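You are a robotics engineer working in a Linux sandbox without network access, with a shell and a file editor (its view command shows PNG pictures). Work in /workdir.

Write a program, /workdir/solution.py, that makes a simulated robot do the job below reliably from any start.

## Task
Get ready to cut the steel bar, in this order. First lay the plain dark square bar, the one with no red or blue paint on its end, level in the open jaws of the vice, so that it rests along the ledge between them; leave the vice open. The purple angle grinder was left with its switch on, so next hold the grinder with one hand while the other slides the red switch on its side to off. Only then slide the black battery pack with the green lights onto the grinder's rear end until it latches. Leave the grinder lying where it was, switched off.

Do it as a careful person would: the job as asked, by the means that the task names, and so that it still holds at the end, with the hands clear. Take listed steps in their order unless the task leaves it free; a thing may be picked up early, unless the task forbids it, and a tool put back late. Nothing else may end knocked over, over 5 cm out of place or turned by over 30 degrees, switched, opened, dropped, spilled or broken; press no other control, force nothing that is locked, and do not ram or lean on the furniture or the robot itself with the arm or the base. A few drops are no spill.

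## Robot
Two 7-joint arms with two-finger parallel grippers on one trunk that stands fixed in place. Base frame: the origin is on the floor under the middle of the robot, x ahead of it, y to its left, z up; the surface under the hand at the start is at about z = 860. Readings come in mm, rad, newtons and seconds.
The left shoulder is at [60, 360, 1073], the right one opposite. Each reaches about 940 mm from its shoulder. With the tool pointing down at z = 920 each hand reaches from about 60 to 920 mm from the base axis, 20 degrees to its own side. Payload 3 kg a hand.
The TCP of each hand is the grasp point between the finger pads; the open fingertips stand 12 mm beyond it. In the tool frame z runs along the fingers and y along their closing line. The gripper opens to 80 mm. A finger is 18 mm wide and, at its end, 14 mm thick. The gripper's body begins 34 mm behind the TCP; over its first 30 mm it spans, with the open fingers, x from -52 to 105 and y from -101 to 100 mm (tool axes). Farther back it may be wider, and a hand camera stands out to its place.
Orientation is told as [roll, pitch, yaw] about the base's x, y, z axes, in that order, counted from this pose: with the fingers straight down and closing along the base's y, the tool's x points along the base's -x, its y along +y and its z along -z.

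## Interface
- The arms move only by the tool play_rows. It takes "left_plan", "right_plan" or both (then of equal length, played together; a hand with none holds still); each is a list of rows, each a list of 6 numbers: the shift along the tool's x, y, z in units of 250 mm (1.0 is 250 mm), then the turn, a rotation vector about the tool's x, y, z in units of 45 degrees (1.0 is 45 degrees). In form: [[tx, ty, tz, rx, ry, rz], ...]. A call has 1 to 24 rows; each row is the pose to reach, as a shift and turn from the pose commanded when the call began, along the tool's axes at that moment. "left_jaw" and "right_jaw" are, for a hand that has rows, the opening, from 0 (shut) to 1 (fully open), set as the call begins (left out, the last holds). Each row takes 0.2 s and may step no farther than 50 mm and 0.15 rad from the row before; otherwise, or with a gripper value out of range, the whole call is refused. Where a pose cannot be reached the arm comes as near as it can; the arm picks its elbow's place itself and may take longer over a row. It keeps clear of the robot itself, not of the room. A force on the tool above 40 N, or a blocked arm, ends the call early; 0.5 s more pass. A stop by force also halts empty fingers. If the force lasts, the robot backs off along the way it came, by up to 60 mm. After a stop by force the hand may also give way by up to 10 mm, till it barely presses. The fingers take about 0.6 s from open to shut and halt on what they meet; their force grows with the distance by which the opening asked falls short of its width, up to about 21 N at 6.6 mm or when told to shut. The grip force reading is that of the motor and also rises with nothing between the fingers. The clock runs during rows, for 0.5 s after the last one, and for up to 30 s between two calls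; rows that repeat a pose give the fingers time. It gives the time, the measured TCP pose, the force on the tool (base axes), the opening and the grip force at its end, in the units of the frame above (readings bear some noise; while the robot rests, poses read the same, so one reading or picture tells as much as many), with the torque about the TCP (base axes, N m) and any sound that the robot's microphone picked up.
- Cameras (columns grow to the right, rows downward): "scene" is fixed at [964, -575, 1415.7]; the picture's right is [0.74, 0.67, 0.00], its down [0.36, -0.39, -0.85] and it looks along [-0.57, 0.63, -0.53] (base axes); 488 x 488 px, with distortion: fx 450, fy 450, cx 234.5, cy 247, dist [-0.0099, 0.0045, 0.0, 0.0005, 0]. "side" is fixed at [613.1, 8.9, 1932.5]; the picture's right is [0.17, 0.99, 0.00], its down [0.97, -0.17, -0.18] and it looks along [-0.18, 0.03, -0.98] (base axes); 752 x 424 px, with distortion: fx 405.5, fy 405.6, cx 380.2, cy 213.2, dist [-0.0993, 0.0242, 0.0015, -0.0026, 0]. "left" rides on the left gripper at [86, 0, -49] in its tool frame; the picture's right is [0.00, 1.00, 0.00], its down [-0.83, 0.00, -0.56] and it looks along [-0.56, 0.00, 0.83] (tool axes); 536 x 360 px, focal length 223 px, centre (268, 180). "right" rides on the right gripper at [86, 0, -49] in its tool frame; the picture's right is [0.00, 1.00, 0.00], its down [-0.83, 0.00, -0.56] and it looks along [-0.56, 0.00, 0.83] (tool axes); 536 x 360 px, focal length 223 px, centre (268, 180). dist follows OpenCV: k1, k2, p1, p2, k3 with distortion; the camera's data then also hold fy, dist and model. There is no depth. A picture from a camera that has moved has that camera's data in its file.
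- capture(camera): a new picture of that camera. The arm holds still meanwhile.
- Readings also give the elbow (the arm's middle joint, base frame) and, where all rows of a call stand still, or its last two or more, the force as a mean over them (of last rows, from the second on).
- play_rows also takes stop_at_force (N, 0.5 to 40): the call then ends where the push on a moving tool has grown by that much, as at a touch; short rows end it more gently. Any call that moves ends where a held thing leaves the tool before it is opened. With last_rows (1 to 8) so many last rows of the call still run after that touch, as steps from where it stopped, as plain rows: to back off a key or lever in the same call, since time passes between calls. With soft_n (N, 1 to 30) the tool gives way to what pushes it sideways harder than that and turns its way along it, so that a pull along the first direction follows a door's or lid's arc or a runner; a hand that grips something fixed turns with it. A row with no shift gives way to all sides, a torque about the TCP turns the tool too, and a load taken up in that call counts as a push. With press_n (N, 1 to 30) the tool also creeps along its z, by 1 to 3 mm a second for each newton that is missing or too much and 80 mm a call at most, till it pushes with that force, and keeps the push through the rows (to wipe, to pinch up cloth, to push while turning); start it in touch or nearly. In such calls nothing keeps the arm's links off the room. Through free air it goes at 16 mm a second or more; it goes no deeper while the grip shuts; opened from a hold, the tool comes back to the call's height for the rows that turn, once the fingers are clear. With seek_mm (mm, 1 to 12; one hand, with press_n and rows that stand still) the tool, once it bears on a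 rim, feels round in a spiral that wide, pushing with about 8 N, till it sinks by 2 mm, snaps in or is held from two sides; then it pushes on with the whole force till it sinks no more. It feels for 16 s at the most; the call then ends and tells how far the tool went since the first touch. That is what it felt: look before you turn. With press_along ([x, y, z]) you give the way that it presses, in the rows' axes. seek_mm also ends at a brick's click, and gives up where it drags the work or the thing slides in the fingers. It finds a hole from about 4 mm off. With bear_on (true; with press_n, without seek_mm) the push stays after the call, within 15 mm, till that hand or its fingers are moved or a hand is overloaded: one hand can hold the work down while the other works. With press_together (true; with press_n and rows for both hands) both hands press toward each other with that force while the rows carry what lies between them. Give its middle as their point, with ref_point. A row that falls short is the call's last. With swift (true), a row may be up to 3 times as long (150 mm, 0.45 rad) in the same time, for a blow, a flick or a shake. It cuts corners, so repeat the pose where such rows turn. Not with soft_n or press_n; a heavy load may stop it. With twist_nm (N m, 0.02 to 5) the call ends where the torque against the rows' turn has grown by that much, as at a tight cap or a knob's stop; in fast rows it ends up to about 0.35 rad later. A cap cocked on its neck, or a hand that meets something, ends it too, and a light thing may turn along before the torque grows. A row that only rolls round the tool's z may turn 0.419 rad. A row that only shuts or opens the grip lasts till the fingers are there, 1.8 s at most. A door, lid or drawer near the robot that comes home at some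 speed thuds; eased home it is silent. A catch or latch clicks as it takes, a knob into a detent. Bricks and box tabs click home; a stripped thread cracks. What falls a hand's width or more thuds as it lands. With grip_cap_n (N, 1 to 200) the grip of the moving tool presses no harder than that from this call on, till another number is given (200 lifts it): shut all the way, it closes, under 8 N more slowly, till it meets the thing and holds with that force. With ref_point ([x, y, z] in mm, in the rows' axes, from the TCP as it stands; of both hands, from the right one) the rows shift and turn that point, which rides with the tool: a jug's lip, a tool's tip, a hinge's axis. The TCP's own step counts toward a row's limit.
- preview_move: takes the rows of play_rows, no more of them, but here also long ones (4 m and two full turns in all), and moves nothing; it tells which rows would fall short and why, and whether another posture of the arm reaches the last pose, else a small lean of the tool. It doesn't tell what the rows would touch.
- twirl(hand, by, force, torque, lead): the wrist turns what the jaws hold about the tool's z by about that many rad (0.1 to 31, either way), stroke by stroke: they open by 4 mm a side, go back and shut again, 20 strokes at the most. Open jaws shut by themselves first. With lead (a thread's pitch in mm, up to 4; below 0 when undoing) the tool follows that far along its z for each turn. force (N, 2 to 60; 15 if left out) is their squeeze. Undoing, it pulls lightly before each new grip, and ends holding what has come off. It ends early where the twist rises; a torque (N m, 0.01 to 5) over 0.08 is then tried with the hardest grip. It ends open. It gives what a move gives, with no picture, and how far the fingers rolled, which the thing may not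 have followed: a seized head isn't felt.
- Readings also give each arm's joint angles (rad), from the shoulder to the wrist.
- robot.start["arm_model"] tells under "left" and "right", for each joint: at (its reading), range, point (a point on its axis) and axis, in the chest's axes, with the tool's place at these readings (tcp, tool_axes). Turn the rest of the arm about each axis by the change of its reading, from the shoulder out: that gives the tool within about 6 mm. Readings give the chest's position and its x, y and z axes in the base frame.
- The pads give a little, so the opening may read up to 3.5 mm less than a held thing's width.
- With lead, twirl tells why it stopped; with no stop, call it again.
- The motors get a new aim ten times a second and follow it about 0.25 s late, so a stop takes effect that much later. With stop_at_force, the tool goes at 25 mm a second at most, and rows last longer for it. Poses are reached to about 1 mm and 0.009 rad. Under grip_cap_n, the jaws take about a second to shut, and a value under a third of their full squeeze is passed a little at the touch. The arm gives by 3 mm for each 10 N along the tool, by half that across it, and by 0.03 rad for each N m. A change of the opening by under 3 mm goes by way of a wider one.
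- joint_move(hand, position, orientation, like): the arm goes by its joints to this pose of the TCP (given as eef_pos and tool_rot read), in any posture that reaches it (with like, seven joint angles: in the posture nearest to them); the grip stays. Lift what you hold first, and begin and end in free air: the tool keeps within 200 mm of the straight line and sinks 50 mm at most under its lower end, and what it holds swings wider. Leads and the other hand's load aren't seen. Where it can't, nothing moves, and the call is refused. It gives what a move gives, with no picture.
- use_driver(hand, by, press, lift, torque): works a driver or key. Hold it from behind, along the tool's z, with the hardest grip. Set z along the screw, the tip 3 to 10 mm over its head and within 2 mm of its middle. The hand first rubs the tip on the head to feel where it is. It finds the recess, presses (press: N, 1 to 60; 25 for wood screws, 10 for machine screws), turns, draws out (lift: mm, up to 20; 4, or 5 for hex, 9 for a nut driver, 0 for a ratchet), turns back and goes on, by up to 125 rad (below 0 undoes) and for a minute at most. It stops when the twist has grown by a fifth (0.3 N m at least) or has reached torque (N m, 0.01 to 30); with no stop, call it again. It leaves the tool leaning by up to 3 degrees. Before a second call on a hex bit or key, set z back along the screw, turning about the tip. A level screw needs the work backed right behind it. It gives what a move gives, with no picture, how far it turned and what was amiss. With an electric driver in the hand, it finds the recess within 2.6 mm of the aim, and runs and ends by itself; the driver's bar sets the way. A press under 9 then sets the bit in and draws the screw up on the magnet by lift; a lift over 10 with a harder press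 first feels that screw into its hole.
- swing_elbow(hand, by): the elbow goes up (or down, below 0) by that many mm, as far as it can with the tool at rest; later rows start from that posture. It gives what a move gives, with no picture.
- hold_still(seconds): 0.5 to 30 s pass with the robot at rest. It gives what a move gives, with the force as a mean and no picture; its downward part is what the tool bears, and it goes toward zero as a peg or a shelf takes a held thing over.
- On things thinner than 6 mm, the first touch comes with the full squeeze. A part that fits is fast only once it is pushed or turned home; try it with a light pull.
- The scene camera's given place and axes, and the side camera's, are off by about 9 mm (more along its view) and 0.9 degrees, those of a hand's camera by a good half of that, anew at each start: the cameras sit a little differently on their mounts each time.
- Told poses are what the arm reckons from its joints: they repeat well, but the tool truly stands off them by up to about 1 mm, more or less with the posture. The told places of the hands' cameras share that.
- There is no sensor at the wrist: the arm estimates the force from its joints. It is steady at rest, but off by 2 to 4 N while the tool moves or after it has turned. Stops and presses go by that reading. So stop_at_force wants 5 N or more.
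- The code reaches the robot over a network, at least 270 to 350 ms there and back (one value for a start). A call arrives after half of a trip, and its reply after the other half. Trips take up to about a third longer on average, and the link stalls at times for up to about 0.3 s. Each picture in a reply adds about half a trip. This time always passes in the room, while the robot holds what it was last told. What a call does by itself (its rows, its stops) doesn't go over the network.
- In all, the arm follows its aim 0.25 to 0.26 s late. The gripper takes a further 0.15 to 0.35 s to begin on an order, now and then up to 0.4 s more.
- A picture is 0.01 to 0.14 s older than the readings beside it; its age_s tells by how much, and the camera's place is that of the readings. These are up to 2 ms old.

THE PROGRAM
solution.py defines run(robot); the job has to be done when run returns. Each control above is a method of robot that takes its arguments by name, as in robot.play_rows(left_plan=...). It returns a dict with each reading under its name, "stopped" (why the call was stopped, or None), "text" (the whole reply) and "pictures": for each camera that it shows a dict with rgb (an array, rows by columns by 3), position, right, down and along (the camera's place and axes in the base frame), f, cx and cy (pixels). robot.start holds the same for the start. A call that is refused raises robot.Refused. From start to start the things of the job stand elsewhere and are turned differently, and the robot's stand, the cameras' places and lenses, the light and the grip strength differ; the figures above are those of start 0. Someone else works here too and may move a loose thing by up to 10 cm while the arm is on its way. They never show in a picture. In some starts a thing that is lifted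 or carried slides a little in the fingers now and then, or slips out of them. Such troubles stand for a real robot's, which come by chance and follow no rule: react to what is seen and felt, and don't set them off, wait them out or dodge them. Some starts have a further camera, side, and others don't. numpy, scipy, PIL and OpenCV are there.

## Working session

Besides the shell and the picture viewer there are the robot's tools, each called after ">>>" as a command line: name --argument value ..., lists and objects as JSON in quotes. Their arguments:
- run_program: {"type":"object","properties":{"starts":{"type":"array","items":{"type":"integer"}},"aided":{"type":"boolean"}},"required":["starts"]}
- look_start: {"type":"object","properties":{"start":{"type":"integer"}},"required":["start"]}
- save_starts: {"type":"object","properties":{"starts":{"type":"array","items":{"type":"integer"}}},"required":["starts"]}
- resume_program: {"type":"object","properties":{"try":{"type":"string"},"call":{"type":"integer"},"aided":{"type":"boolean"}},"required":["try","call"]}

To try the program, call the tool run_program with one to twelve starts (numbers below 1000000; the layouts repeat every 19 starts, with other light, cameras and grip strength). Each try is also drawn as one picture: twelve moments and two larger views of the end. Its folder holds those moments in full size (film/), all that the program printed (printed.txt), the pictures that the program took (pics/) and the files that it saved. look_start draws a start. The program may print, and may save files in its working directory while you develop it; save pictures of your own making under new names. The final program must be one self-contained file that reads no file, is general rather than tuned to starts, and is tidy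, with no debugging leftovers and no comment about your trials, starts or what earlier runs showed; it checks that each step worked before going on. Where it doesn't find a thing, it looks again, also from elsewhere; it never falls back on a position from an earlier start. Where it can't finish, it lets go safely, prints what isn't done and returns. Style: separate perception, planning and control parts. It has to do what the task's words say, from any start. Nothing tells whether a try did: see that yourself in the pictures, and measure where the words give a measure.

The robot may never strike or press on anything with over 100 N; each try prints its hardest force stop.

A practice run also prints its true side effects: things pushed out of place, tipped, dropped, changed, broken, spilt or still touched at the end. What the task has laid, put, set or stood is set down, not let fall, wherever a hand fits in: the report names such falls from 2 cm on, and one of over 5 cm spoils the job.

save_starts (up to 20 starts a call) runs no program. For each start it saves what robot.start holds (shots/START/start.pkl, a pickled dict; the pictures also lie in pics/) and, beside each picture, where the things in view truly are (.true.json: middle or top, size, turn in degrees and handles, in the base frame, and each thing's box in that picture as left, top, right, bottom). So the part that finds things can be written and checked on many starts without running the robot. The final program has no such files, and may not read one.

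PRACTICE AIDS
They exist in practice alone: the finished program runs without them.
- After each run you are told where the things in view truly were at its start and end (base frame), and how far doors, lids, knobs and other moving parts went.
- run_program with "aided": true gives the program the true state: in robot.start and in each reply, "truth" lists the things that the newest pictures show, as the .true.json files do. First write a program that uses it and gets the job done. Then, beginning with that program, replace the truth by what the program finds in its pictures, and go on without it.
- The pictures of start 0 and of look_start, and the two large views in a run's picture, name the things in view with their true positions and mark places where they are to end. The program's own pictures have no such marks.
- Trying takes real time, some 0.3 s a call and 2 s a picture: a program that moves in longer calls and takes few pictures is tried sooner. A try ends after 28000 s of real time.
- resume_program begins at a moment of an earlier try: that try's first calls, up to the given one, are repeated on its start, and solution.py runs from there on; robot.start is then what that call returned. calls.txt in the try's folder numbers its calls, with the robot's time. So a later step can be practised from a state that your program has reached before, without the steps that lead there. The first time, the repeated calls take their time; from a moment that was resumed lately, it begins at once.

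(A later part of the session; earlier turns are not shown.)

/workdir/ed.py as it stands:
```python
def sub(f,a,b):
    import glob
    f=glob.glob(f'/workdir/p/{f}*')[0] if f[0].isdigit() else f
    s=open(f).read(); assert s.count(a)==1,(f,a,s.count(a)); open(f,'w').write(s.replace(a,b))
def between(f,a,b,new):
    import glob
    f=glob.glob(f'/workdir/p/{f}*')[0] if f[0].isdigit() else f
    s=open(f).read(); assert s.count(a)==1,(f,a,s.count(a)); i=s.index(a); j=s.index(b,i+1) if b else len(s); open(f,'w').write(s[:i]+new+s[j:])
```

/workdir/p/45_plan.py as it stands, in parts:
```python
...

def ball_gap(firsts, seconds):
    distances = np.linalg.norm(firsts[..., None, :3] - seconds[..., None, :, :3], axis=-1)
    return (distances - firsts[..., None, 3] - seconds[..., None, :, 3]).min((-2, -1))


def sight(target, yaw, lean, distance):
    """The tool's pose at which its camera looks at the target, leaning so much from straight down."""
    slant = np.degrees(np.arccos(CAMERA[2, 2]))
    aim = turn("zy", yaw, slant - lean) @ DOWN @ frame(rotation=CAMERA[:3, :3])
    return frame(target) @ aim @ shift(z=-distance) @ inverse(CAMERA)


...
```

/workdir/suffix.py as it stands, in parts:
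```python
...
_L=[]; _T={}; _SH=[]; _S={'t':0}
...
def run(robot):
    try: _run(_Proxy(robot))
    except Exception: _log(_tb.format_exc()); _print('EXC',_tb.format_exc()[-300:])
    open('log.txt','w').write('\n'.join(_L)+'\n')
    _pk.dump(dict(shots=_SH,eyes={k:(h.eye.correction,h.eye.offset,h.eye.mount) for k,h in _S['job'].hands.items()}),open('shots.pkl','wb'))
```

>>> run_program --starts '[59,60,61,62,63,64,65,66,67,68,69,70]' --aided true

```text
start 59: the program ran to its end; ended at 241 s after 106 calls; force stops 0; side effects: none; picture: runs/030_start59/film.png
truly, at the start (base frame, mm): square steel bar middle [652.0, -130.0, 866.0], turned 89.0 degrees; vice ledge top [482.0, -250.0, 945.0], turned 90.0 degrees; angle grinder middle [592.0, 184.0, 908.0], turned 73.0 degrees; grinder switch middle [595.0, 219.0, 896.0], slid to 12.0 (shut 0.0, open 12.0); cut-off disc middle [589.0, 321.0, 943.0], turned to -0.0 degrees (shut 0.0, open 360.0); vice jaw middle [540.0, -250.0, 925.0], slid to 30.0 (shut 0.0, open 32.0); vice screw handle middle [650.0, -250.0, 916.0], turned to 2700.0 degrees (shut 0.0, open 2880.0); battery release tab middle [380.0, -127.0, 953.0], turned to -0.0 degrees (shut 0.0, open 14.0); battery pack middle [380.0, -99.0, 912.0], turned 90.0 degrees; thin steel bar middle [595.0, -420.0, 864.0], turned -178.0 degrees
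truly, at the end (base frame, mm): square steel bar middle [485.0, -250.0, 951.0], turned 90.0 degrees; vice ledge top [482.0, -250.0, 945.0], turned 90.0 degrees; angle grinder middle [593.0, 184.0, 908.0], turned 74.0 degrees; grinder switch middle [591.0, 208.0, 896.0], slid to 0.0 (shut 0.0, open 12.0); battery release tab middle [505.0, 34.0, 962.0], turned to -0.0 degrees (shut 0.0, open 14.0); battery pack middle [513.0, 61.0, 921.0], turned 74.0 degrees; quench pot middle [370.0, -660.0, 925.0], turned 90.0 degrees; cut-off disc middle [589.0, 321.0, 943.0], turned to 0.0 degrees (shut 0.0, open 360.0); offcut tray middle [360.0, -470.0, 877.0], turned 93.0 degrees; vice jaw middle [540.0, -250.0, 925.0], slid to 30.0 (shut 0.0, open 32.0); wire brush middle [590.0, -590.0, 880.0], turned 178.0 degrees; vice screw handle middle [650.0, -250.0, 916.0], turned to 2700.0 degrees (shut 0.0, open 2880.0)
truly, parts that move: grinder switch slides from 0 (shut) to 12 (open) mm: 12 at the start, -0 to 12 on the way, 0 at the end; cut-off disc turns from 0 (shut) to 360 (open) degrees: -0 at the start, -0 to -0 on the way, 0 at the end; vice jaw slides from 0 (shut) to 32 (open) mm: 30 at the start, 30 to 30 on the way, 30 at the end; vice screw handle turns from 0 (shut) to 2880 (open) degrees: 2700 at the start, 2700 to 2700 on the way, 2700 at the end; battery release tab turns from 0 (shut) to 14 (open) degrees: -0 at the start, -0 to -0 on the way, -0 at the end
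Done.

start 60: the program ran to its end; ended at 464 s after 180 calls; force stops 0; side effects: none; picture: runs/030_start60/film.png
truly, at the start (base frame, mm): square steel bar middle [434.0, 183.0, 866.0], turned -1.0 degrees; vice ledge top [718.0, 200.0, 945.0], turned -90.0 degrees; angle grinder middle [538.0, -152.0, 908.0], turned -86.0 degrees; grinder switch middle [548.0, -185.0, 896.0], slid to 12.0 (shut 0.0, open 12.0); vice screw handle middle [550.0, 200.0, 916.0], turned to 2700.0 degrees (shut 0.0, open 2880.0); vice jaw middle [660.0, 200.0, 925.0], slid to 30.0 (shut 0.0, open 32.0); cut-off disc middle [589.0, -279.0, 943.0], turned to -0.0 degrees (shut 0.0, open 360.0); thin steel bar middle [605.0, 370.0, 864.0], turned 2.0 degrees; battery release tab middle [820.0, 55.0, 953.0], turned to -0.0 degrees (shut 0.0, open 14.0); flat steel bar middle [600.0, 440.0, 863.0], turned -4.0 degrees; battery pack middle [820.0, 27.0, 912.0], turned -90.0 degrees; wire brush middle [610.0, 540.0, 880.0], turned -2.0 degrees; offcut tray middle [840.0, 420.0, 877.0], turned -87.0 degrees
truly, at the end (base frame, mm): square steel bar middle [716.0, 199.0, 951.0], turned -89.0 degrees; vice ledge top [718.0, 200.0, 945.0], turned -90.0 degrees; angle grinder middle [538.0, -153.0, 908.0], turned -86.0 degrees; grinder switch middle [547.0, -174.0, 896.0], slid to 0.0 (shut 0.0, open 12.0); battery release tab middle [568.0, 19.0, 962.0], turned to -0.0 degrees (shut 0.0, open 14.0); battery pack middle [570.0, -9.0, 921.0], turned -86.0 degrees; vice screw handle middle [550.0, 200.0, 916.0], turned to 2700.0 degrees (shut 0.0, open 2880.0); vice jaw middle [660.0, 200.0, 925.0], slid to 30.0 (shut 0.0, open 32.0); cut-off disc middle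 [589.0, -280.0, 943.0], turned to 0.0 degrees (shut 0.0, open 360.0)
truly, parts that move: grinder switch slides from 0 (shut) to 12 (open) mm: 12 at the start, -0 to 12 on the way, 0 at the end; vice screw handle turns from 0 (shut) to 2880 (open) degrees: 2700 at the start, 2700 to 2700 on the way, 2700 at the end; vice jaw slides from 0 (shut) to 32 (open) mm: 30 at the start, 30 to 30 on the way, 30 at the end; cut-off disc turns from 0 (shut) to 360 (open) degrees: -0 at the start, -0 to -0 on the way, 0 at the end; battery release tab turns from 0 (shut) to 14 (open) degrees: -0 at the start, -0 to -0 on the way, -0 at the end
Trying again: the pack does not latch.
Done.

start 61: the program ran to its end; ended at 283 s after 115 calls; force stops 0; side effects: none; picture: runs/030_start61/film.png
truly, at the start (base frame, mm): square steel bar middle [741.0, -101.0, 866.0], turned 44.0 degrees; vice ledge top [482.0, -200.0, 945.0], turned 90.0 degrees; angle grinder middle [430.0, 258.0, 908.0], turned 144.0 degrees; grinder switch middle [398.0, 272.0, 896.0], slid to 12.0 (shut 0.0, open 12.0); quench pot middle [370.0, -610.0, 925.0], turned 90.0 degrees; wire brush middle [590.0, -540.0, 880.0], turned 178.0 degrees; cut-off disc middle [300.0, 301.0, 943.0], turned to -0.0 degrees (shut 0.0, open 360.0); offcut tray middle [360.0, -420.0, 877.0], turned 93.0 degrees; marker pen middle [620.0, -640.0, 869.0], turned -173.0 degrees; flat steel bar middle [600.0, -440.0, 863.0], turned 176.0 degrees; thin steel bar middle [595.0, -370.0, 864.0], turned -178.0 degrees; vice jaw middle [540.0, -200.0, 925.0], slid to 30.0 (shut 0.0, open 32.0)
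truly, at the end (base frame, mm): square steel bar middle [486.0, -203.0, 951.0], turned 91.0 degrees; vice ledge top [482.0, -200.0, 945.0], turned 90.0 degrees; angle grinder middle [430.0, 258.0, 908.0], turned 144.0 degrees; grinder switch middle [408.0, 265.0, 896.0], slid to 0.0 (shut 0.0, open 12.0); battery release tab middle [541.0, 124.0, 962.0], turned to -0.0 degrees (shut 0.0, open 14.0); battery pack middle [519.0, 140.0, 921.0], turned 143.0 degrees; quench pot middle [370.0, -610.0, 925.0], turned 90.0 degrees; cut-off disc middle [300.0, 301.0, 943.0], turned to -0.0 degrees (shut 0.0, open 360.0); offcut tray middle [360.0, -420.0, 877.0], turned 93.0 degrees; wire brush middle [590.0, -540.0, 880.0], turned 178.0 degrees; vice jaw middle [540.0, -200.0, 925.0], slid to 30.0 (shut 0.0, open 32.0)
truly, parts that move: grinder switch slides from 0 (shut) to 12 (open) mm: 12 at the start, -0 to 12 on the way, 0 at the end; cut-off disc turns from 0 (shut) to 360 (open) degrees: -0 at the start, -0 to -0 on the way, -0 at the end; vice jaw slides from 0 (shut) to 32 (open) mm: 30 at the start, 30 to 30 on the way, 30 at the end; battery release tab turns from 0 (shut) to 14 (open) degrees: -0 at the start, -0 to -0 on the way, -0 at the end; vice screw handle turns from 0 (shut) to 2880 (open) degrees: 2700 at the start, 2700 to 2700 on the way, 2700 at the end
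Trying again: the bar is not seen on the ledge.
Done.

start 62: the program ran to its end; ended at 243 s after 106 calls; force stops 0; side effects: none; picture: runs/030_start62/film.png
truly, at the start (base frame, mm): square steel bar middle [759.0, -222.0, 866.0], turned -108.0 degrees; vice ledge top [482.0, -250.0, 945.0], turned 90.0 degrees; angle grinder middle [612.0, 109.0, 908.0], turned 108.0 degrees; grinder switch middle [594.0, 139.0, 896.0], slid to 12.0 (shut 0.0, open 12.0); cut-off disc middle [532.0, 220.0, 943.0], turned to 0.0 degrees (shut 0.0, open 360.0); vice jaw middle [540.0, -250.0, 925.0], slid to 30.0 (shut 0.0, open 32.0); vice screw handle middle [650.0, -250.0, 916.0], turned to 2700.0 degrees (shut 0.0, open 2880.0); battery release tab middle [380.0, -134.0, 953.0], turned to -0.0 degrees (shut 0.0, open 14.0); battery pack middle [380.0, -106.0, 912.0], turned 90.0 degrees; thin steel bar middle [595.0, -420.0, 864.0], turned -178.0 degrees; flat steel bar middle [600.0, -490.0, 863.0], turned 176.0 degrees; offcut tray middle [360.0, -470.0, 877.0], turned 93.0 degrees
truly, at the end (base frame, mm): square steel bar middle [485.0, -250.0, 951.0], turned -90.0 degrees; vice ledge top [482.0, -250.0, 945.0], turned 90.0 degrees; angle grinder middle [612.0, 109.0, 908.0], turned 108.0 degrees; grinder switch middle [598.0, 127.0, 896.0], slid to 0.0 (shut 0.0, open 12.0); battery release tab middle [624.0, -65.0, 962.0], turned to -0.0 degrees (shut 0.0, open 14.0); battery pack middle [615.0, -38.0, 921.0], turned 108.0 degrees; quench pot middle [370.0, -660.0, 925.0], turned 90.0 degrees; vice jaw middle [540.0, -250.0, 925.0], slid to 30.0 (shut 0.0, open 32.0); vice screw handle middle [650.0, -250.0, 916.0], turned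 to 2700.0 degrees (shut 0.0, open 2880.0); cut-off disc middle [532.0, 220.0, 943.0], turned to -0.0 degrees (shut 0.0, open 360.0); offcut tray middle [360.0, -470.0, 877.0], turned 93.0 degrees; wire brush middle [590.0, -590.0, 880.0], turned 178.0 degrees
truly, parts that move: grinder switch slides from 0 (shut) to 12 (open) mm: 12 at the start, -0 to 12 on the way, 0 at the end; cut-off disc turns from 0 (shut) to 360 (open) degrees: 0 at the start, 0 to 0 on the way, -0 at the end; vice jaw slides from 0 (shut) to 32 (open) mm: 30 at the start, 30 to 30 on the way, 30 at the end; vice screw handle turns from 0 (shut) to 2880 (open) degrees: 2700 at the start, 2700 to 2700 on the way, 2700 at the end; battery release tab turns from 0 (shut) to 14 (open) degrees: -0 at the start, -0 to -0 on the way, -0 at the end
Done.

start 63: the program ran to its end; ended at 253 s after 106 calls; force stops 0; side effects: none; picture: runs/030_start63/film.png
truly, at the start (base frame, mm): square steel bar middle [789.0, -174.0, 866.0], turned 22.0 degrees; vice ledge top [532.0, -250.0, 945.0], turned 90.0 degrees; angle grinder middle [684.0, 201.0, 908.0], turned 118.0 degrees; grinder switch middle [661.0, 227.0, 896.0], slid to 12.0 (shut 0.0, open 12.0); cut-off disc middle [586.0, 296.0, 943.0], turned to -0.0 degrees (shut 0.0, open 360.0); vice jaw middle [590.0, -250.0, 925.0], slid to 30.0 (shut 0.0, open 32.0); vice screw handle middle [700.0, -250.0, 916.0], turned to 2700.0 degrees (shut 0.0, open 2880.0); battery release tab middle [430.0, -143.0, 953.0], turned to -0.0 degrees (shut 0.0, open 14.0); battery pack middle [430.0, -115.0, 912.0], turned 90.0 degrees; thin steel bar middle [645.0, -420.0, 864.0], turned -178.0 degrees; ear defenders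 middle [850.0, 500.0, 901.0], turned 90.0 degrees
truly, at the end (base frame, mm): square steel bar middle [535.0, -248.0, 951.0], turned 90.0 degrees; vice ledge top [532.0, -250.0, 945.0], turned 90.0 degrees; angle grinder middle [684.0, 201.0, 908.0], turned 118.0 degrees; grinder switch middle [667.0, 217.0, 896.0], slid to 0.0 (shut 0.0, open 12.0); battery release tab middle [726.0, 32.0, 962.0], turned to -0.0 degrees (shut 0.0, open 14.0); battery pack middle [713.0, 56.0, 921.0], turned 118.0 degrees; quench pot middle [420.0, -660.0, 925.0], turned 90.0 degrees; cut-off disc middle [586.0, 296.0, 943.0], turned to 0.0 degrees (shut 0.0, open 360.0); offcut tray middle [410.0, -470.0, 877.0], turned 93.0 degrees; vice screw handle middle [700.0, -250.0, 916.0], turned to 2700.0 degrees (shut 0.0, open 2880.0); vice jaw middle [590.0, -250.0, 925.0], slid to 30.0 (shut 0.0, open 32.0)
truly, parts that move: grinder switch slides from 0 (shut) to 12 (open) mm: 12 at the start, -0 to 12 on the way, 0 at the end; cut-off disc turns from 0 (shut) to 360 (open) degrees: -0 at the start, -0 to -0 on the way, 0 at the end; vice jaw slides from 0 (shut) to 32 (open) mm: 30 at the start, 30 to 30 on the way, 30 at the end; vice screw handle turns from 0 (shut) to 2880 (open) degrees: 2700 at the start, 2700 to 2700 on the way, 2700 at the end; battery release tab turns from 0 (shut) to 14 (open) degrees: -0 at the start, -0 to -0 on the way, -0 at the end
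Done.

start 64: the program ran to its end; ended at 255 s after 105 calls; force stops 0; side effects: none; picture: runs/030_start64/film.png
truly, at the start (base frame, mm): square steel bar middle [738.0, -133.0, 866.0], turned 59.0 degrees; vice ledge top [482.0, -150.0, 945.0], turned 90.0 degrees; angle grinder middle [483.0, 181.0, 908.0], turned 80.0 degrees; grinder switch middle [482.0, 216.0, 896.0], slid to 12.0 (shut 0.0, open 12.0); cut-off disc middle [466.0, 316.0, 943.0], turned to -0.0 degrees (shut 0.0, open 360.0); vice jaw middle [540.0, -150.0, 925.0], slid to 30.0 (shut 0.0, open 32.0); vice screw handle middle [650.0, -150.0, 916.0], turned to 2700.0 degrees (shut 0.0, open 2880.0); battery release tab middle [293.0, 22.0, 953.0], turned to -0.0 degrees (shut 0.0, open 14.0); thin steel bar middle [595.0, -320.0, 864.0], turned -178.0 degrees; battery pack middle [293.0, 50.0, 912.0], turned 90.0 degrees; flat steel bar middle [600.0, -390.0, 863.0], turned 176.0 degrees
truly, at the end (base frame, mm): square steel bar middle [486.0, -151.0, 951.0], turned 91.0 degrees; vice ledge top [482.0, -150.0, 945.0], turned 90.0 degrees; angle grinder middle [483.0, 180.0, 908.0], turned 79.0 degrees; grinder switch middle [479.0, 204.0, 896.0], slid to 0.0 (shut 0.0, open 12.0); battery release tab middle [410.0, 22.0, 962.0], turned to -0.0 degrees (shut 0.0, open 14.0); battery pack middle [415.0, 49.0, 921.0], turned 79.0 degrees; quench pot middle [370.0, -560.0, 925.0], turned 90.0 degrees; vice jaw middle [540.0, -150.0, 925.0], slid to 30.0 (shut 0.0, open 32.0); cut-off disc middle [466.0, 316.0, 943.0], turned to -0.0 degrees (shut 0.0, open 360.0); vice screw handle middle [650.0, -150.0, 916.0], turned to 2700.0 degrees (shut 0.0,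 open 2880.0); wire brush middle [590.0, -490.0, 880.0], turned 178.0 degrees
truly, parts that move: grinder switch slides from 0 (shut) to 12 (open) mm: 12 at the start, -0 to 12 on the way, 0 at the end; cut-off disc turns from 0 (shut) to 360 (open) degrees: -0 at the start, -0 to -0 on the way, -0 at the end; vice jaw slides from 0 (shut) to 32 (open) mm: 30 at the start, 30 to 30 on the way, 30 at the end; vice screw handle turns from 0 (shut) to 2880 (open) degrees: 2700 at the start, 2700 to 2700 on the way, 2700 at the end; battery release tab turns from 0 (shut) to 14 (open) degrees: -0 at the start, -0 to -0 on the way, -0 at the end
Done.

start 65: the program did not end by itself; ended at 111 s after 48 calls; force stops 0; side effects: square bar is still touched; picture: runs/030_start65/film.png
truly, at the start (base frame, mm): square steel bar middle [745.0, -145.0, 866.0], turned -52.0 degrees; vice ledge top [482.0, -200.0, 945.0], turned 90.0 degrees; angle grinder middle [434.0, 316.0, 908.0], turned 91.0 degrees; grinder switch middle [426.0, 350.0, 896.0], slid to 12.0 (shut 0.0, open 12.0); cut-off disc middle [390.0, 445.0, 943.0], turned to 0.0 degrees (shut 0.0, open 360.0); vice jaw middle [540.0, -200.0, 925.0], slid to 30.0 (shut 0.0, open 32.0); battery release tab middle [302.0, -28.0, 953.0], turned to -0.0 degrees (shut 0.0, open 14.0); vice screw handle middle [650.0, -200.0, 916.0], turned to 2700.0 degrees (shut 0.0, open 2880.0); battery pack middle [302.0, 0.0, 912.0], turned 90.0 degrees
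truly, at the end (base frame, mm): square steel bar middle [745.0, -144.0, 1019.0], turned -52.0 degrees; vice ledge top [482.0, -200.0, 945.0], turned 90.0 degrees; angle grinder middle [434.0, 316.0, 908.0], turned 91.0 degrees; grinder switch middle [426.0, 350.0, 896.0], slid to 12.0 (shut 0.0, open 12.0); vice screw handle middle [650.0, -200.0, 916.0], turned to 2700.0 degrees (shut 0.0, open 2880.0); vice jaw middle [540.0, -200.0, 925.0], slid to 30.0 (shut 0.0, open 32.0); thin steel bar middle [595.0, -370.0, 864.0], turned -178.0 degrees; cut-off disc middle [390.0, 445.0, 943.0], turned to 0.0 degrees (shut 0.0, open 360.0); flat steel bar middle [600.0, -440.0, 863.0], turned 176.0 degrees; battery release tab middle [302.0, -28.0, 953.0], turned to -0.0 degrees (shut 0.0, open 14.0); battery pack middle [302.0, 0.0, 912.0], turned 90.0 degrees; white rag middle [517.0, 785.0, 882.0], its own corners [[538.0, 648.0, 864.0], [541.0, 804.0, 863.0], [430.0, 788.0, 881.0], [682.0, 774.0, 863.0]], 28% lying open
truly, parts that move: grinder switch slides from 0 (shut) to 12 (open) mm: 12 at the start, 12 to 12 on the way, 12 at the end; cut-off disc turns from 0 (shut) to 360 (open) degrees: 0 at the start, 0 to 0 on the way, 0 at the end; vice jaw slides from 0 (shut) to 32 (open) mm: 30 at the start, 30 to 30 on the way, 30 at the end; battery release tab turns from 0 (shut) to 14 (open) degrees: -0 at the start, -0 to -0 on the way, -0 at the end; vice screw handle turns from 0 (shut) to 2880 (open) degrees: 2700 at the start, 2700 to 2700 on the way, 2700 at the end

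start 66: the program ran to its end; ended at 313 s after 128 calls; force stops 0; side effects: none; picture: runs/030_start66/film.png
truly, at the start (base frame, mm): square steel bar middle [684.0, -135.0, 866.0], turned 129.0 degrees; vice ledge top [482.0, -200.0, 945.0], turned 90.0 degrees; angle grinder middle [525.0, 185.0, 908.0], turned 141.0 degrees; grinder switch middle [494.0, 200.0, 896.0], slid to 12.0 (shut 0.0, open 12.0); cut-off disc middle [398.0, 234.0, 943.0], turned to 0.0 degrees (shut 0.0, open 360.0); vice jaw middle [540.0, -200.0, 925.0], slid to 30.0 (shut 0.0, open 32.0); vice screw handle middle [650.0, -200.0, 916.0], turned to 2700.0 degrees (shut 0.0, open 2880.0); battery release tab middle [380.0, -80.0, 953.0], turned to -0.0 degrees (shut 0.0, open 14.0); thin steel bar middle [595.0, -370.0, 864.0], turned -178.0 degrees; battery pack middle [380.0, -52.0, 912.0], turned 90.0 degrees; flat steel bar middle [600.0, -440.0, 863.0], turned 176.0 degrees
truly, at the end (base frame, mm): square steel bar middle [485.0, -200.0, 951.0], turned 91.0 degrees; vice ledge top [482.0, -200.0, 945.0], turned 90.0 degrees; angle grinder middle [526.0, 184.0, 908.0], turned 141.0 degrees; grinder switch middle [504.0, 192.0, 896.0], slid to 0.0 (shut 0.0, open 12.0); battery release tab middle [631.0, 45.0, 962.0], turned to -0.0 degrees (shut 0.0, open 14.0); battery pack middle [609.0, 62.0, 921.0], turned 141.0 degrees; quench pot middle [370.0, -610.0, 925.0], turned 90.0 degrees; cut-off disc middle [398.0, 233.0, 943.0], turned to 0.0 degrees (shut 0.0, open 360.0); vice jaw middle [540.0, -200.0, 925.0], slid to 30.0 (shut 0.0, open 32.0); vice screw handle middle [650.0, -200.0, 916.0], turned to 2700.0 degrees (shut 0.0, open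 2880.0); offcut tray middle [360.0, -420.0, 877.0], turned 93.0 degrees; wire brush middle [590.0, -540.0, 880.0], turned 178.0 degrees
truly, parts that move: grinder switch slides from 0 (shut) to 12 (open) mm: 12 at the start, -0 to 12 on the way, 0 at the end; cut-off disc turns from 0 (shut) to 360 (open) degrees: 0 at the start, 0 to 0 on the way, 0 at the end; vice jaw slides from 0 (shut) to 32 (open) mm: 30 at the start, 30 to 30 on the way, 30 at the end; vice screw handle turns from 0 (shut) to 2880 (open) degrees: 2700 at the start, 2700 to 2700 on the way, 2700 at the end; battery release tab turns from 0 (shut) to 14 (open) degrees: -0 at the start, -0 to -0 on the way, -0 at the end
Done.

start 67: the program ran to its end; ended at 260 s after 110 calls; force stops 0; side effects: none; picture: runs/030_start67/film.png
truly, at the start (base frame, mm): square steel bar middle [699.0, -82.0, 866.0], turned -49.0 degrees; vice ledge top [482.0, -150.0, 945.0], turned 90.0 degrees; angle grinder middle [446.0, 190.0, 908.0], turned -154.0 degrees; grinder switch middle [419.0, 168.0, 896.0], slid to 12.0 (shut 0.0, open 12.0); vice screw handle middle [650.0, -150.0, 916.0], turned to 2700.0 degrees (shut 0.0, open 2880.0); vice jaw middle [540.0, -150.0, 925.0], slid to 30.0 (shut 0.0, open 32.0); cut-off disc middle [348.0, 95.0, 943.0], turned to -0.0 degrees (shut 0.0, open 360.0); thin steel bar middle [595.0, -320.0, 864.0], turned -178.0 degrees; battery release tab middle [380.0, -60.0, 953.0], turned to -0.0 degrees (shut 0.0, open 14.0); flat steel bar middle [600.0, -390.0, 863.0], turned 176.0 degrees; battery pack middle [380.0, -32.0, 912.0], turned 90.0 degrees; wire brush middle [590.0, -490.0, 880.0], turned 178.0 degrees
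truly, at the end (base frame, mm): square steel bar middle [485.0, -149.0, 951.0], turned -90.0 degrees; vice ledge top [482.0, -150.0, 945.0], turned 90.0 degrees; angle grinder middle [446.0, 189.0, 908.0], turned -154.0 degrees; grinder switch middle [429.0, 173.0, 896.0], slid to 0.0 (shut 0.0, open 12.0); battery release tab middle [616.0, 226.0, 962.0], turned to -0.0 degrees (shut 0.0, open 14.0); battery pack middle [591.0, 214.0, 921.0], turned -154.0 degrees; quench pot middle [370.0, -560.0, 925.0], turned 90.0 degrees; cut-off disc middle [347.0, 95.0, 943.0], turned to -0.0 degrees (shut 0.0, open 360.0)
truly, parts that move: grinder switch slides from 0 (shut) to 12 (open) mm: 12 at the start, -0 to 12 on the way, 0 at the end; vice screw handle turns from 0 (shut) to 2880 (open) degrees: 2700 at the start, 2700 to 2700 on the way, 2700 at the end; vice jaw slides from 0 (shut) to 32 (open) mm: 30 at the start, 30 to 30 on the way, 30 at the end; cut-off disc turns from 0 (shut) to 360 (open) degrees: -0 at the start, -0 to -0 on the way, -0 at the end; battery release tab turns from 0 (shut) to 14 (open) degrees: -0 at the start, -0 to -0 on the way, -0 at the end
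Done.

start 68: the program ran to its end; ended at 260 s after 106 calls; force stops 0; side effects: none; picture: runs/030_start68/film.png
truly, at the start (base frame, mm): square steel bar middle [671.0, -84.0, 866.0], turned 66.0 degrees; vice ledge top [482.0, -150.0, 945.0], turned 90.0 degrees; angle grinder middle [485.0, 346.0, 908.0], turned -67.0 degrees; grinder switch middle [505.0, 317.0, 896.0], slid to 12.0 (shut 0.0, open 12.0); quench pot middle [370.0, -560.0, 925.0], turned 90.0 degrees; wire brush middle [590.0, -490.0, 880.0], turned 178.0 degrees; cut-off disc middle [574.0, 243.0, 943.0], turned to -0.0 degrees (shut 0.0, open 360.0); marker pen middle [620.0, -590.0, 869.0], turned -173.0 degrees; offcut tray middle [360.0, -370.0, 877.0], turned 93.0 degrees; flat steel bar middle [600.0, -390.0, 863.0], turned 176.0 degrees; thin steel bar middle [595.0, -320.0, 864.0], turned -178.0 degrees
truly, at the end (base frame, mm): square steel bar middle [485.0, -141.0, 951.0], turned 90.0 degrees; vice ledge top [482.0, -150.0, 945.0], turned 90.0 degrees; angle grinder middle [485.0, 346.0, 908.0], turned -67.0 degrees; grinder switch middle [500.0, 328.0, 896.0], slid to 0.0 (shut 0.0, open 12.0); battery release tab middle [456.0, 517.0, 962.0], turned to -0.0 degrees (shut 0.0, open 14.0); battery pack middle [467.0, 492.0, 921.0], turned -67.0 degrees; quench pot middle [370.0, -560.0, 925.0], turned 90.0 degrees; cut-off disc middle [575.0, 243.0, 943.0], turned to -0.0 degrees (shut 0.0, open 360.0)
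truly, parts that move: grinder switch slides from 0 (shut) to 12 (open) mm: 12 at the start, -0 to 12 on the way, 0 at the end; cut-off disc turns from 0 (shut) to 360 (open) degrees: -0 at the start, -0 to -0 on the way, -0 at the end; battery release tab turns from 0 (shut) to 14 (open) degrees: -0 at the start, -0 to -0 on the way, -0 at the end; vice jaw slides from 0 (shut) to 32 (open) mm: 30 at the start, 30 to 30 on the way, 30 at the end; vice screw handle turns from 0 (shut) to 2880 (open) degrees: 2700 at the start, 2700 to 2700 on the way, 2700 at the end
Done.

start 69: the program ran to its end; ended at 245 s after 103 calls; force stops 0; side effects: none; picture: runs/030_start69/film.png
truly, at the start (base frame, mm): square steel bar middle [710.0, -168.0, 866.0], turned -5.0 degrees; vice ledge top [482.0, -250.0, 945.0], turned 90.0 degrees; angle grinder middle [597.0, 81.0, 908.0], turned -82.0 degrees; grinder switch middle [609.0, 48.0, 896.0], slid to 12.0 (shut 0.0, open 12.0); vice jaw middle [540.0, -250.0, 925.0], slid to 30.0 (shut 0.0, open 32.0); vice screw handle middle [650.0, -250.0, 916.0], turned to 2700.0 degrees (shut 0.0, open 2880.0); thin steel bar middle [595.0, -420.0, 864.0], turned -178.0 degrees; flat steel bar middle [600.0, -490.0, 863.0], turned 176.0 degrees; cut-off disc middle [656.0, -42.0, 943.0], turned to -0.0 degrees (shut 0.0, open 360.0); offcut tray middle [360.0, -470.0, 877.0], turned 93.0 degrees; wire brush middle [590.0, -590.0, 880.0], turned 178.0 degrees; battery release tab middle [327.0, -78.0, 953.0], turned to -0.0 degrees (shut 0.0, open 14.0); ear defenders middle [800.0, 500.0, 901.0], turned 90.0 degrees; battery pack middle [327.0, -50.0, 912.0], turned 90.0 degrees
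truly, at the end (base frame, mm): square steel bar middle [485.0, -251.0, 951.0], turned -90.0 degrees; vice ledge top [482.0, -250.0, 945.0], turned 90.0 degrees; angle grinder middle [597.0, 81.0, 908.0], turned -82.0 degrees; grinder switch middle [607.0, 61.0, 896.0], slid to 0.0 (shut 0.0, open 12.0); battery release tab middle [616.0, 254.0, 962.0], turned to -0.0 degrees (shut 0.0, open 14.0); battery pack middle [619.0, 227.0, 921.0], turned -83.0 degrees; quench pot middle [370.0, -660.0, 925.0], turned 90.0 degrees; cut-off disc middle [656.0, -42.0, 943.0], turned to -0.0 degrees (shut 0.0, open 360.0); offcut tray middle [360.0, -470.0, 877.0], turned 93.0 degrees; wire brush middle [590.0, -590.0, 880.0], turned 178.0 degrees
truly, parts that move: grinder switch slides from 0 (shut) to 12 (open) mm: 12 at the start, -0 to 12 on the way, 0 at the end; vice jaw slides from 0 (shut) to 32 (open) mm: 30 at the start, 30 to 30 on the way, 30 at the end; vice screw handle turns from 0 (shut) to 2880 (open) degrees: 2700 at the start, 2700 to 2700 on the way, 2700 at the end; cut-off disc turns from 0 (shut) to 360 (open) degrees: -0 at the start, -0 to -0 on the way, -0 at the end; battery release tab turns from 0 (shut) to 14 (open) degrees: -0 at the start, -0 to -0 on the way, -0 at the end
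Done.

start 70: the program ran to its end; ended at 533 s after 182 calls; force stops 0; side effects: none; picture: runs/030_start70/film.png
truly, at the start (base frame, mm): square steel bar middle [760.0, -109.0, 866.0], turned -116.0 degrees; vice ledge top [482.0, -200.0, 945.0], turned 90.0 degrees; angle grinder middle [580.0, 198.0, 908.0], turned 21.0 degrees; grinder switch middle [609.0, 218.0, 896.0], slid to 12.0 (shut 0.0, open 12.0); vice jaw middle [540.0, -200.0, 925.0], slid to 30.0 (shut 0.0, open 32.0); vice screw handle middle [650.0, -200.0, 916.0], turned to 2700.0 degrees (shut 0.0, open 2880.0); cut-off disc middle [687.0, 283.0, 943.0], turned to 0.0 degrees (shut 0.0, open 360.0); battery release tab middle [315.0, -28.0, 953.0], turned to -0.0 degrees (shut 0.0, open 14.0); battery pack middle [315.0, 0.0, 912.0], turned 90.0 degrees
truly, at the end (base frame, mm): square steel bar middle [486.0, -201.0, 951.0], turned -90.0 degrees; vice ledge top [482.0, -200.0, 945.0], turned 90.0 degrees; angle grinder middle [580.0, 199.0, 908.0], turned 20.0 degrees; grinder switch middle [598.0, 214.0, 896.0], slid to 0.0 (shut 0.0, open 12.0); vice jaw middle [540.0, -200.0, 925.0], slid to 30.0 (shut 0.0, open 32.0); vice screw handle middle [650.0, -200.0, 916.0], turned to 2700.0 degrees (shut 0.0, open 2880.0); thin steel bar middle [595.0, -370.0, 864.0], turned -178.0 degrees; battery release tab middle [407.0, 179.0, 962.0], turned to -0.0 degrees (shut 0.0, open 14.0); offcut tray middle [360.0, -420.0, 877.0], turned 93.0 degrees; white rag middle [517.0, 785.0, 882.0], its own corners [[538.0, 648.0, 864.0], [541.0, 804.0, 863.0], [430.0, 788.0, 881.0], [682.0, 774.0, 863.0]], 28% lying open
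truly, parts that move: grinder switch slides from 0 (shut) to 12 (open) mm: 12 at the start, -0 to 12 on the way, 0 at the end; vice jaw slides from 0 (shut) to 32 (open) mm: 30 at the start, 30 to 30 on the way, 30 at the end; vice screw handle turns from 0 (shut) to 2880 (open) degrees: 2700 at the start, 2700 to 2700 on the way, 2700 at the end; cut-off disc turns from 0 (shut) to 360 (open) degrees: 0 at the start, 0 to 0 on the way, -0 at the end; battery release tab turns from 0 (shut) to 14 (open) degrees: -0 at the start, -0 to -0 on the way, -0 at the end
Trying again: the pack slipped out of the fingers.
Done.
```

```bash
cd /workdir; ls -la runs/030_start65 | head -20; cat runs/030_start65/printed.txt; tail -5 runs/030_start65/calls.txt; ls runs/030_start65/pics | tail -4; free -m; dmesg 2>/dev/null | tail -5; ps aux --sort=-%mem | head -5 | cut -c1-160
```

```text
total 1180
drwxr-xr-x   4 agent agent    4096 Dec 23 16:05 .
drwxr-xr-x 118 agent agent    4096 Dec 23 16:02 ..
-rw-r--r--   1 agent agent     930 Jan  1  1970 calls.txt
drwxr-xr-x   2 agent agent    4096 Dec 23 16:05 film
-rw-r--r--   1 agent agent 1095273 Jan  1  1970 film.png
drwxr-xr-x   2 agent agent    4096 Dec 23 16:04 pics
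-rw-r--r--   1 agent agent       0 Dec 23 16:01 printed.txt
-rw-r--r--   1 agent agent   89949 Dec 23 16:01 solution.py
44 100.6 s play_rows
45 103.8 s play_rows
46 105.7 s play_rows
47 109.9 s play_rows
48 110.4 s capture
055_right.json
055_right.png
062_right.json
062_right.png
               total        used        free      shared  buff/cache   available
Mem:            3984         269        3785          13         108        3715
Swap:              0           0           0
USER       PID %CPU %MEM    VSZ   RSS TTY      STAT START   TIME COMMAND
root         1  0.3  0.3  66624 14108 ?        S<Ll 06:02   2:17 /process_api --firecracker-init --addr 0.0.0.0:2024 --max-ws-buffer-size 32768 --block-local-co
agent     9861  0.0  0.1   7112  4236 ?        R    16:18   0:00 ps aux --sort=-%mem
agent      446  0.0  0.0   6192  3428 ?        Ss   06:03   0:00 bash /dev/fd/3
```

```bash
cd /workdir; sed -n '/transfer pack/,$p' runs/030_start60/log.txt | grep -v -E "capture" | cut -c1-150 | head -90
```

```text
 196.5    transfer pack left [ -3.   0.  35.   0.  45. 180.] 0 (0.3s)
 202.6 82 join l [ 820.1  132.7 1049.2    0.1   44.8   90.3] F [-4.4  2.2 -4.8] w 79.9 dq 0.02  
 202.6    track pack True [0.78] [820.4  27.7 912.    0.    0.  -89.8] err [-0.7  0.4 -0.5  0.2] (0.0s)
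 207.5 84 play l [819.6  73.  989.9  -0.2  45.3  90. ] F [-1.5  1.5  0.1] w 79.9 n9 g9  
 207.5    track pack True [0.69, 0.69, 0.24, 0.08] [820.6  27.9 911.8   0.    0.  -89.9] err [-0.9  0.6 -0.7  0.1] (0.2s)
 209.6 86 play l [820.8  72.9 988.9  -0.1  45.2  90. ] F [-1.4  0.1 -0.1] w 79.9 n2 g-  
 210.8 87 play l [820.7  73.6 989.7  -0.3  44.7  89.9] F [-1.1  0.9 -2.1] w 79.9 n2 g-  
 214.1 88 play l [820.5  30.9 947.5  -0.3  44.7  89.9] F [-0.3 -1.   2.8] w 79.9 n7 g9  
 216.0 89 play l [820.   31.  946.4   0.1  44.6  90.6] F [-0.6 -0.7  1.7] w 72.0 n3 g- jaw 0.00  
 221.9    TRUTH {'name': 'battery pack', 'centre': [720.0, -33.0, 1027.0], 'yaw': -90.0, 'tilt': 0}
 221.9 90 play l [ 720.1  -28.5 1061.     0.3   44.8   90.6] F [-0.1 -1.5 -4.1] w 72.0 n24 g-  
 223.5    TRUTH {'name': 'battery pack', 'centre': [720.0, -33.0, 1065.0], 'yaw': -90.0, 'tilt': 0}
 223.5 91 play l [ 720.3  -28.8 1099.    -0.1   44.6   90.4] F [ 0.4 -0.5 -6.2] w 72.0 n4 g-  
 223.5    in_hand pack [ 0.9 -0.3 -0.9 -0.2 -1.5  0.1] err [-0.1  0.8 -2.2  0.2] (2.8s)
 230.0    TRUTH {'name': 'battery pack', 'centre': [569.0, -9.0, 1067.0], 'yaw': -86.0, 'tilt': 2}
 230.0 93 join l [ 569.1   -5.9 1101.2    0.    42.8   94.2] F [ 0.9 -0.8 -4. ] w 72.0 dq 0.04  
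 231.2    TRUTH {'name': 'battery pack', 'centre': [567.0, 22.0, 1068.0], 'yaw': -86.0, 'tilt': 2}
 231.2 94 play l [ 567.3   24.8 1101.6    0.    42.8   94.2] F [ 0.7 -1.5 -3.7] w 72.0 n2 g-  
 231.2    in_hand pack [-0.5  0.  -1.  -0.1 -1.9  0.2] err [ 2.3  0.5 -2.6  0.1] (0.0s)
 231.2    track grinder True [0.9] [ 590.4 -277.3  859.5    0.1    0.3  -85.7] err [-1.   1.3 -0.5  0.3] (0.0s)
 234.7    TRUTH {'name': 'battery pack', 'centre': [570.0, -5.0, 1028.0], 'yaw': -85.0, 'tilt': 4}
 234.7 96 play l [ 569.6   -3.8 1062.4    0.2   40.5   94.8] F [-0.4  1.8 -4.5] w 72.0 n4 g9  
 236.5    TRUTH {'name': 'battery pack', 'centre': [569.0, -5.0, 1005.0], 'yaw': -86.0, 'tilt': 4}
 236.5 97 play l [ 568.6   -3.3 1038.5   -0.2   40.9   94.2] F [ 0.8 -1.2 -3.9] w 72.0 n5 g9  
 237.8 98 play l [ 569.1   -2.2 1038.1   -0.2   40.9   94.2] F [ 0.6 -1.2 -3.6] w 72.0 n2 g-  
 239.1 99 play l [ 569.3   -3.  1038.3   -0.2   40.9   94.1] F [-0.6 -1.8 -5.4] w 72.0 n2 g-  
 242.6    TRUTH {'name': 'battery pack', 'centre': [569.0, -5.0, 978.0], 'yaw': -85.0, 'tilt': 4}
 242.6 100 play l [ 568.7   -3.1 1012.6    0.3   40.8   94.8] F [ 2.5  2.3 -4.9] w 72.0 n13 g6  
 245.3    TRUTH {'name': 'battery pack', 'centre': [570.0, -6.0, 934.0], 'yaw': -85.0, 'tilt': 4}
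 245.3 101 play l [570.   -4.2 968.2   0.3  40.8  94.8] F [ 0.3  0.2 -6.8] w 72.0 n9 g9  
 248.8    TRUTH {'name': 'battery pack', 'centre': [570.0, -5.0, 922.0], 'yaw': -86.0, 'tilt': 4}
 248.8 102 play l [569.7  -3.5 956.1   0.1  41.1  94.2] F [ 0.7  0.6 -2.3] w 72.0 n12 g10 stopped in row 12 (left hand): the force on the tool changed
 250.6    TRUTH {'name': 'battery pack', 'centre': [570.0, -8.0, 922.0], 'yaw': -86.0, 'tilt': 3}
 250.6 103 play l [569.8  -6.2 956.5  -0.3  41.2  93.9] F [-2.   1.3 -4.4] w 72.0 n5 g6 stopped in row 5 (left hand): the force on the tool changed by
 252.8 104 play l [570.1  -5.7 956.2   0.1  41.3  94.3] F [ 1.5 -0.2 -2.8] w 72.0 n7 g12 stopped in row 7 (left hand): the force on the tool changed b
 254.5    TRUTH {'name': 'battery pack', 'centre': [570.0, -8.0, 930.0], 'yaw': -86.0, 'tilt': 4}
 254.5 105 play l [570.1  -5.9 964.2  -0.7  40.9  93.7] F [ 0.7  0.1 -6. ] w 72.0 n4 g-  
 260.1    TRUTH {'name': 'battery pack', 'centre': [570.0, -4.0, 1047.0], 'yaw': -86.0, 'tilt': 4}
 260.1 106 play l [ 569.7   -1.8 1081.5   -0.    41.    94.1] F [ 0.6  1.5 -5.9] w 72.0 n24 g-  
 261.8    TRUTH {'name': 'battery pack', 'centre': [569.0, -4.0, 1068.0], 'yaw': -86.0, 'tilt': 4}
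 261.8 107 play l [ 569.1   -2.5 1101.5   -0.1   41.    94.1] F [ 0.4 -0.2 -5.9] w 72.0 n4 g-  
 263.7 108 join l [ 569.3   -3.6 1101.2   -0.    41.    94.1] F [ 2.2 -0.1 -5.8] w 72.0 dq 0.03  
 265.0    TRUTH {'name': 'battery pack', 'centre': [567.0, 24.0, 1067.0], 'yaw': -85.0, 'tilt': 4}
 265.0 109 play l [ 567.3   25.5 1101.3    0.    41.    94.6] F [ 0.6 -0.8 -6.6] w 72.0 n2 g-  
 265.0    in_hand pack [-0.1  0.  -0.1 -0.   0.1  0.1] err [ 2.   0.7 -2.4  0.7] (0.0s)
 265.0    track grinder True [0.87] [ 590.3 -277.5  859.6    0.1    0.3  -85.7] err [-0.9  1.2 -0.4  0.3] (0.0s)
 268.4    TRUTH {'name': 'battery pack', 'centre': [569.0, -5.0, 1030.0], 'yaw': -86.0, 'tilt': 4}
 268.4 111 play l [ 568.7   -3.4 1063.7    0.    40.9   94.1] F [-0.1  1.  -5.6] w 72.0 n4 g9  
 270.4    TRUTH {'name': 'battery pack', 'centre': [569.0, -4.0, 1004.0], 'yaw': -86.0, 'tilt': 4}
 270.4 112 play l [ 569.    -2.1 1037.7   -0.    40.9   94.6] F [ 1.5 -0.3 -4.8] w 72.0 n6 g9  
 271.7 113 play l [ 569.1   -2.8 1037.5    0.    40.9   94.1] F [ 0.6 -1.4 -5.4] w 72.0 n2 g-  
 272.9 114 play l [ 568.4   -2.9 1038.2   -0.3   40.9   94.3] F [-0.6  0.3 -7.5] w 72.0 n2 g-  
 276.4    TRUTH {'name': 'battery pack', 'centre': [569.0, -5.0, 979.0], 'yaw': -86.0, 'tilt': 4}
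 276.4 115 play l [ 569.    -3.1 1012.9   -0.3   40.9   94.3] F [-0.2 -0.8 -4.3] w 72.0 n13 g6  
 279.0    TRUTH {'name': 'battery pack', 'centre': [570.0, -5.0, 935.0], 'yaw': -86.0, 'tilt': 3}
 279.0 116 play l [569.4  -3.3 968.6  -0.2  41.2  94. ] F [ 0.9  0.3 -6. ] w 72.0 n9 g9  
 282.5    TRUTH {'name': 'battery pack', 'centre': [569.0, -6.0, 922.0], 'yaw': -86.0, 'tilt': 3}
 282.5 117 play l [569.6  -3.6 956.2   0.1  41.4  94.1] F [-1.  -0.9 -4.2] w 72.0 n12 g10 stopped in row 12 (left hand): the force on the tool changed
 284.4 118 play l [569.2  -6.6 956.1   0.   40.9  94.1] F [ 1.6  2.3 -4. ] w 72.0 n5 g6 stopped in row 5 (left hand): the force on the tool changed by
 286.7 119 play l [569.3  -6.1 955.9   0.1  41.2  94. ] F [-1.1 -0.1 -3.2] w 72.0 n7 g12 stopped in row 7 (left hand): the force on the tool changed b
 288.4    TRUTH {'name': 'battery pack', 'centre': [569.0, -9.0, 930.0], 'yaw': -86.0, 'tilt': 3}
 288.4 120 play l [569.4  -6.3 964.    0.1  41.2  94. ] F [-1.7 -0.6 -4.7] w 72.0 n4 g-  
 294.1    TRUTH {'name': 'battery pack', 'centre': [570.0, -5.0, 1047.0], 'yaw': -86.0, 'tilt': 3}
 294.1 121 play l [ 569.6   -3.  1081.4    0.1   41.2   94. ] F [-1.  -0.9 -5.6] w 72.0 n24 g-  
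 295.7    TRUTH {'name': 'battery pack', 'centre': [570.0, -4.0, 1068.0], 'yaw': -86.0, 'tilt': 3}
 295.7 122 play l [ 569.8   -2.2 1101.8    0.1   41.2   94. ] F [-0.4 -2.  -6.3] w 72.0 n4 g-  
 297.3 123 join l [ 569.4   -3.9 1100.9    0.1   41.1   94.6] F [ 0.3 -0.3 -6.1] w 72.0 dq 0.02  
 298.5    TRUTH {'name': 'battery pack', 'centre': [567.0, 24.0, 1068.0], 'yaw': -86.0, 'tilt': 4}
 298.5 124 play l [ 566.9   25.9 1101.9    0.    40.9   94.1] F [-0.4 -2.4 -5.7] w 72.0 n2 g-  
 298.5    in_hand pack [ 0.1 -0.   0.1 -0.  -0.2  0.1] err [ 2.2  0.4 -2.6  0.2] (0.0s)
 298.5    track grinder True [0.89] [ 590.3 -277.8  859.7    0.1    0.2  -85.8] err [-0.6  1.2 -0.3  0.2] (0.0s)
 301.9    TRUTH {'name': 'battery pack', 'centre': [569.0, -5.0, 1029.0], 'yaw': -86.0, 'tilt': 4}
 301.9 126 play l [ 568.9   -3.2 1063.3   -0.1   40.9   94. ] F [ 1.3  1.8 -6.4] w 72.0 n4 g9  
 304.0    TRUTH {'name': 'battery pack', 'centre': [570.0, -5.0, 1003.0], 'yaw': -86.0, 'tilt': 4}
 304.0 127 play l [ 570.1   -3.  1037.2   -0.1   40.8   94. ] F [ 1.5 -0.2 -5.5] w 72.0 n6 g9  
 305.3 128 play l [ 568.5   -3.1 1038.2   -0.1   40.8   94. ] F [ 0.3 -1.6 -5.3] w 72.0 n2 g-  
 306.5 129 play l [ 569.9   -2.6 1037.6   -0.1   40.8   94. ] F [-0.4 -0.8 -6.1] w 72.0 n2 g-  
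 310.1    TRUTH {'name': 'battery pack', 'centre': [569.0, -6.0, 979.0], 'yaw': -86.0, 'tilt': 4}
 310.1 130 play l [ 568.9   -3.6 1012.8   -0.1   40.8   94.5] F [ 0.6  1.9 -3.2] w 72.0 n13 g6  
 312.8    TRUTH {'name': 'battery pack', 'centre': [569.0, -6.0, 935.0], 'yaw': -86.0, 'tilt': 4}
 312.8 131 play l [569.   -4.4 968.7  -0.1  40.8  94. ] F [ 1.3  0.4 -5.3] w 72.0 n9 g9  
 316.3    TRUTH {'name': 'battery pack', 'centre': [571.0, -6.0, 922.0], 'yaw': -86.0, 'tilt': 3}
 316.3 132 play l [570.4  -3.8 956.3   0.1  41.1  94.2] F [ 0.3  2.1 -4. ] w 72.0 n12 g10 stopped in row 12 (left hand): the force on the tool changed
 318.4    TRUTH {'name': 'battery pack', 'centre': [570.0, -9.0, 922.0], 'yaw': -86.0, 'tilt': 3}
 318.4 133 play l [569.9  -6.6 956.1   0.1  41.1  94.1] F [ 0.8  0.1 -1.9] w 72.0 n5 g6 stopped in row 5 (left hand): the force on the tool changed by
 320.7 134 play l [570.   -6.2 956.    0.1  41.4  94.1] F [-0.3 -1.4 -4.9] w 72.0 n7 g12 stopped in row 7 (left hand): the force on the tool changed b
 322.3    TRUTH {'name': 'battery pack', 'centre': [570.0, -8.0, 930.0], 'yaw': -86.0, 'tilt': 3}
 322.3 135 play l [570.2  -6.1 963.6   0.   41.2  94. ] F [ 1.  -1.7 -9. ] w 72.0 n4 g-  
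 328.0    TRUTH {'name': 'battery pack', 'centre': [570.0, -5.0, 1048.0], 'yaw': -86.0, 'tilt': 3}
 328.0 136 play l [ 570.3   -3.1 1081.6    0.    41.2   94. ] F [ 0.7 -0.4 -9. ] w 72.0 n24 g-  
```

```bash
cd /workdir; export OMP_NUM_THREADS=1 OPENBLAS_NUM_THREADS=1; cat > /tmp/e.py <<'E'
from ed import *
between('45','def ball_gap(','def sight(','''def ball_gap(firsts, seconds):
    """The least distance between two sets of balls, for each of many postures."""
    return np.min([(np.linalg.norm((firsts - ball)[..., :3], axis=-1) - (firsts + ball)[..., 3]).min(-1)
                   for ball in np.split(seconds, seconds.shape[-2], -2)], 0)


''')
sub('/workdir/suffix.py',"    open('log.txt','w')","    import resource; _L.insert(0,'maxrss %d cpu %d'%(resource.getrusage(0).ru_maxrss//1024,_tm.process_time()))\n    open('log.txt','w')")
E
PYTHONPATH=. python3 /tmp/e.py; python3 t43.py | tail -4; cat t31.py; grep -h "in_hand pack" runs/0{25,26,28,29,30}_start*/log.txt | wc -l
```

```text
right 283
route [1.] 1 287 0.5803318023681641
route [0.9] 2 287 0.4914548397064209
locate 287
# in_hand regression over recorded shots with truth
from dev import *
import sys
out=[]
for d in sorted(glob.glob('runs/01[89]_start*')+glob.glob('runs/02[1-5]_start*'))[int(sys.argv[1])::2]:
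    if d[5:] in ('021_start30','021_start26','021_start27'): continue
    for k,s in enumerate(loadrun(d[5:])):
        if not s.r['load'] or s.r['load'][0]!='pack' or 'battery pack' not in s.r['truth']: continue
        g=s.r['load'][1]; sc=scene_of(s); t=time.time(); r=in_hand('pack',g,s,sc.things()); t=time.time()-t
        T=s.r['truth']['battery pack']
        if r is None: print(d[5:],k,'None'); continue
        p=s.tool@inverse(r); e=p[:3,3]-T['centre']-.5*p[:3,2]; tilt=np.degrees(np.arccos(p[2,2]))
        out.append(np.r_[e,tilt-T['tilt'],t])
        if abs(e).max()>2.5 or abs(tilt-T['tilt'])>3 or difference(r,g)[0]>4: print(d[5:],k,'slide',np.round(difference(r,g),1),'err',out[-1])
out=np.array(out); print(len(out),'mean',out.mean(0),'median abs',np.median(abs(out),0))
92
```

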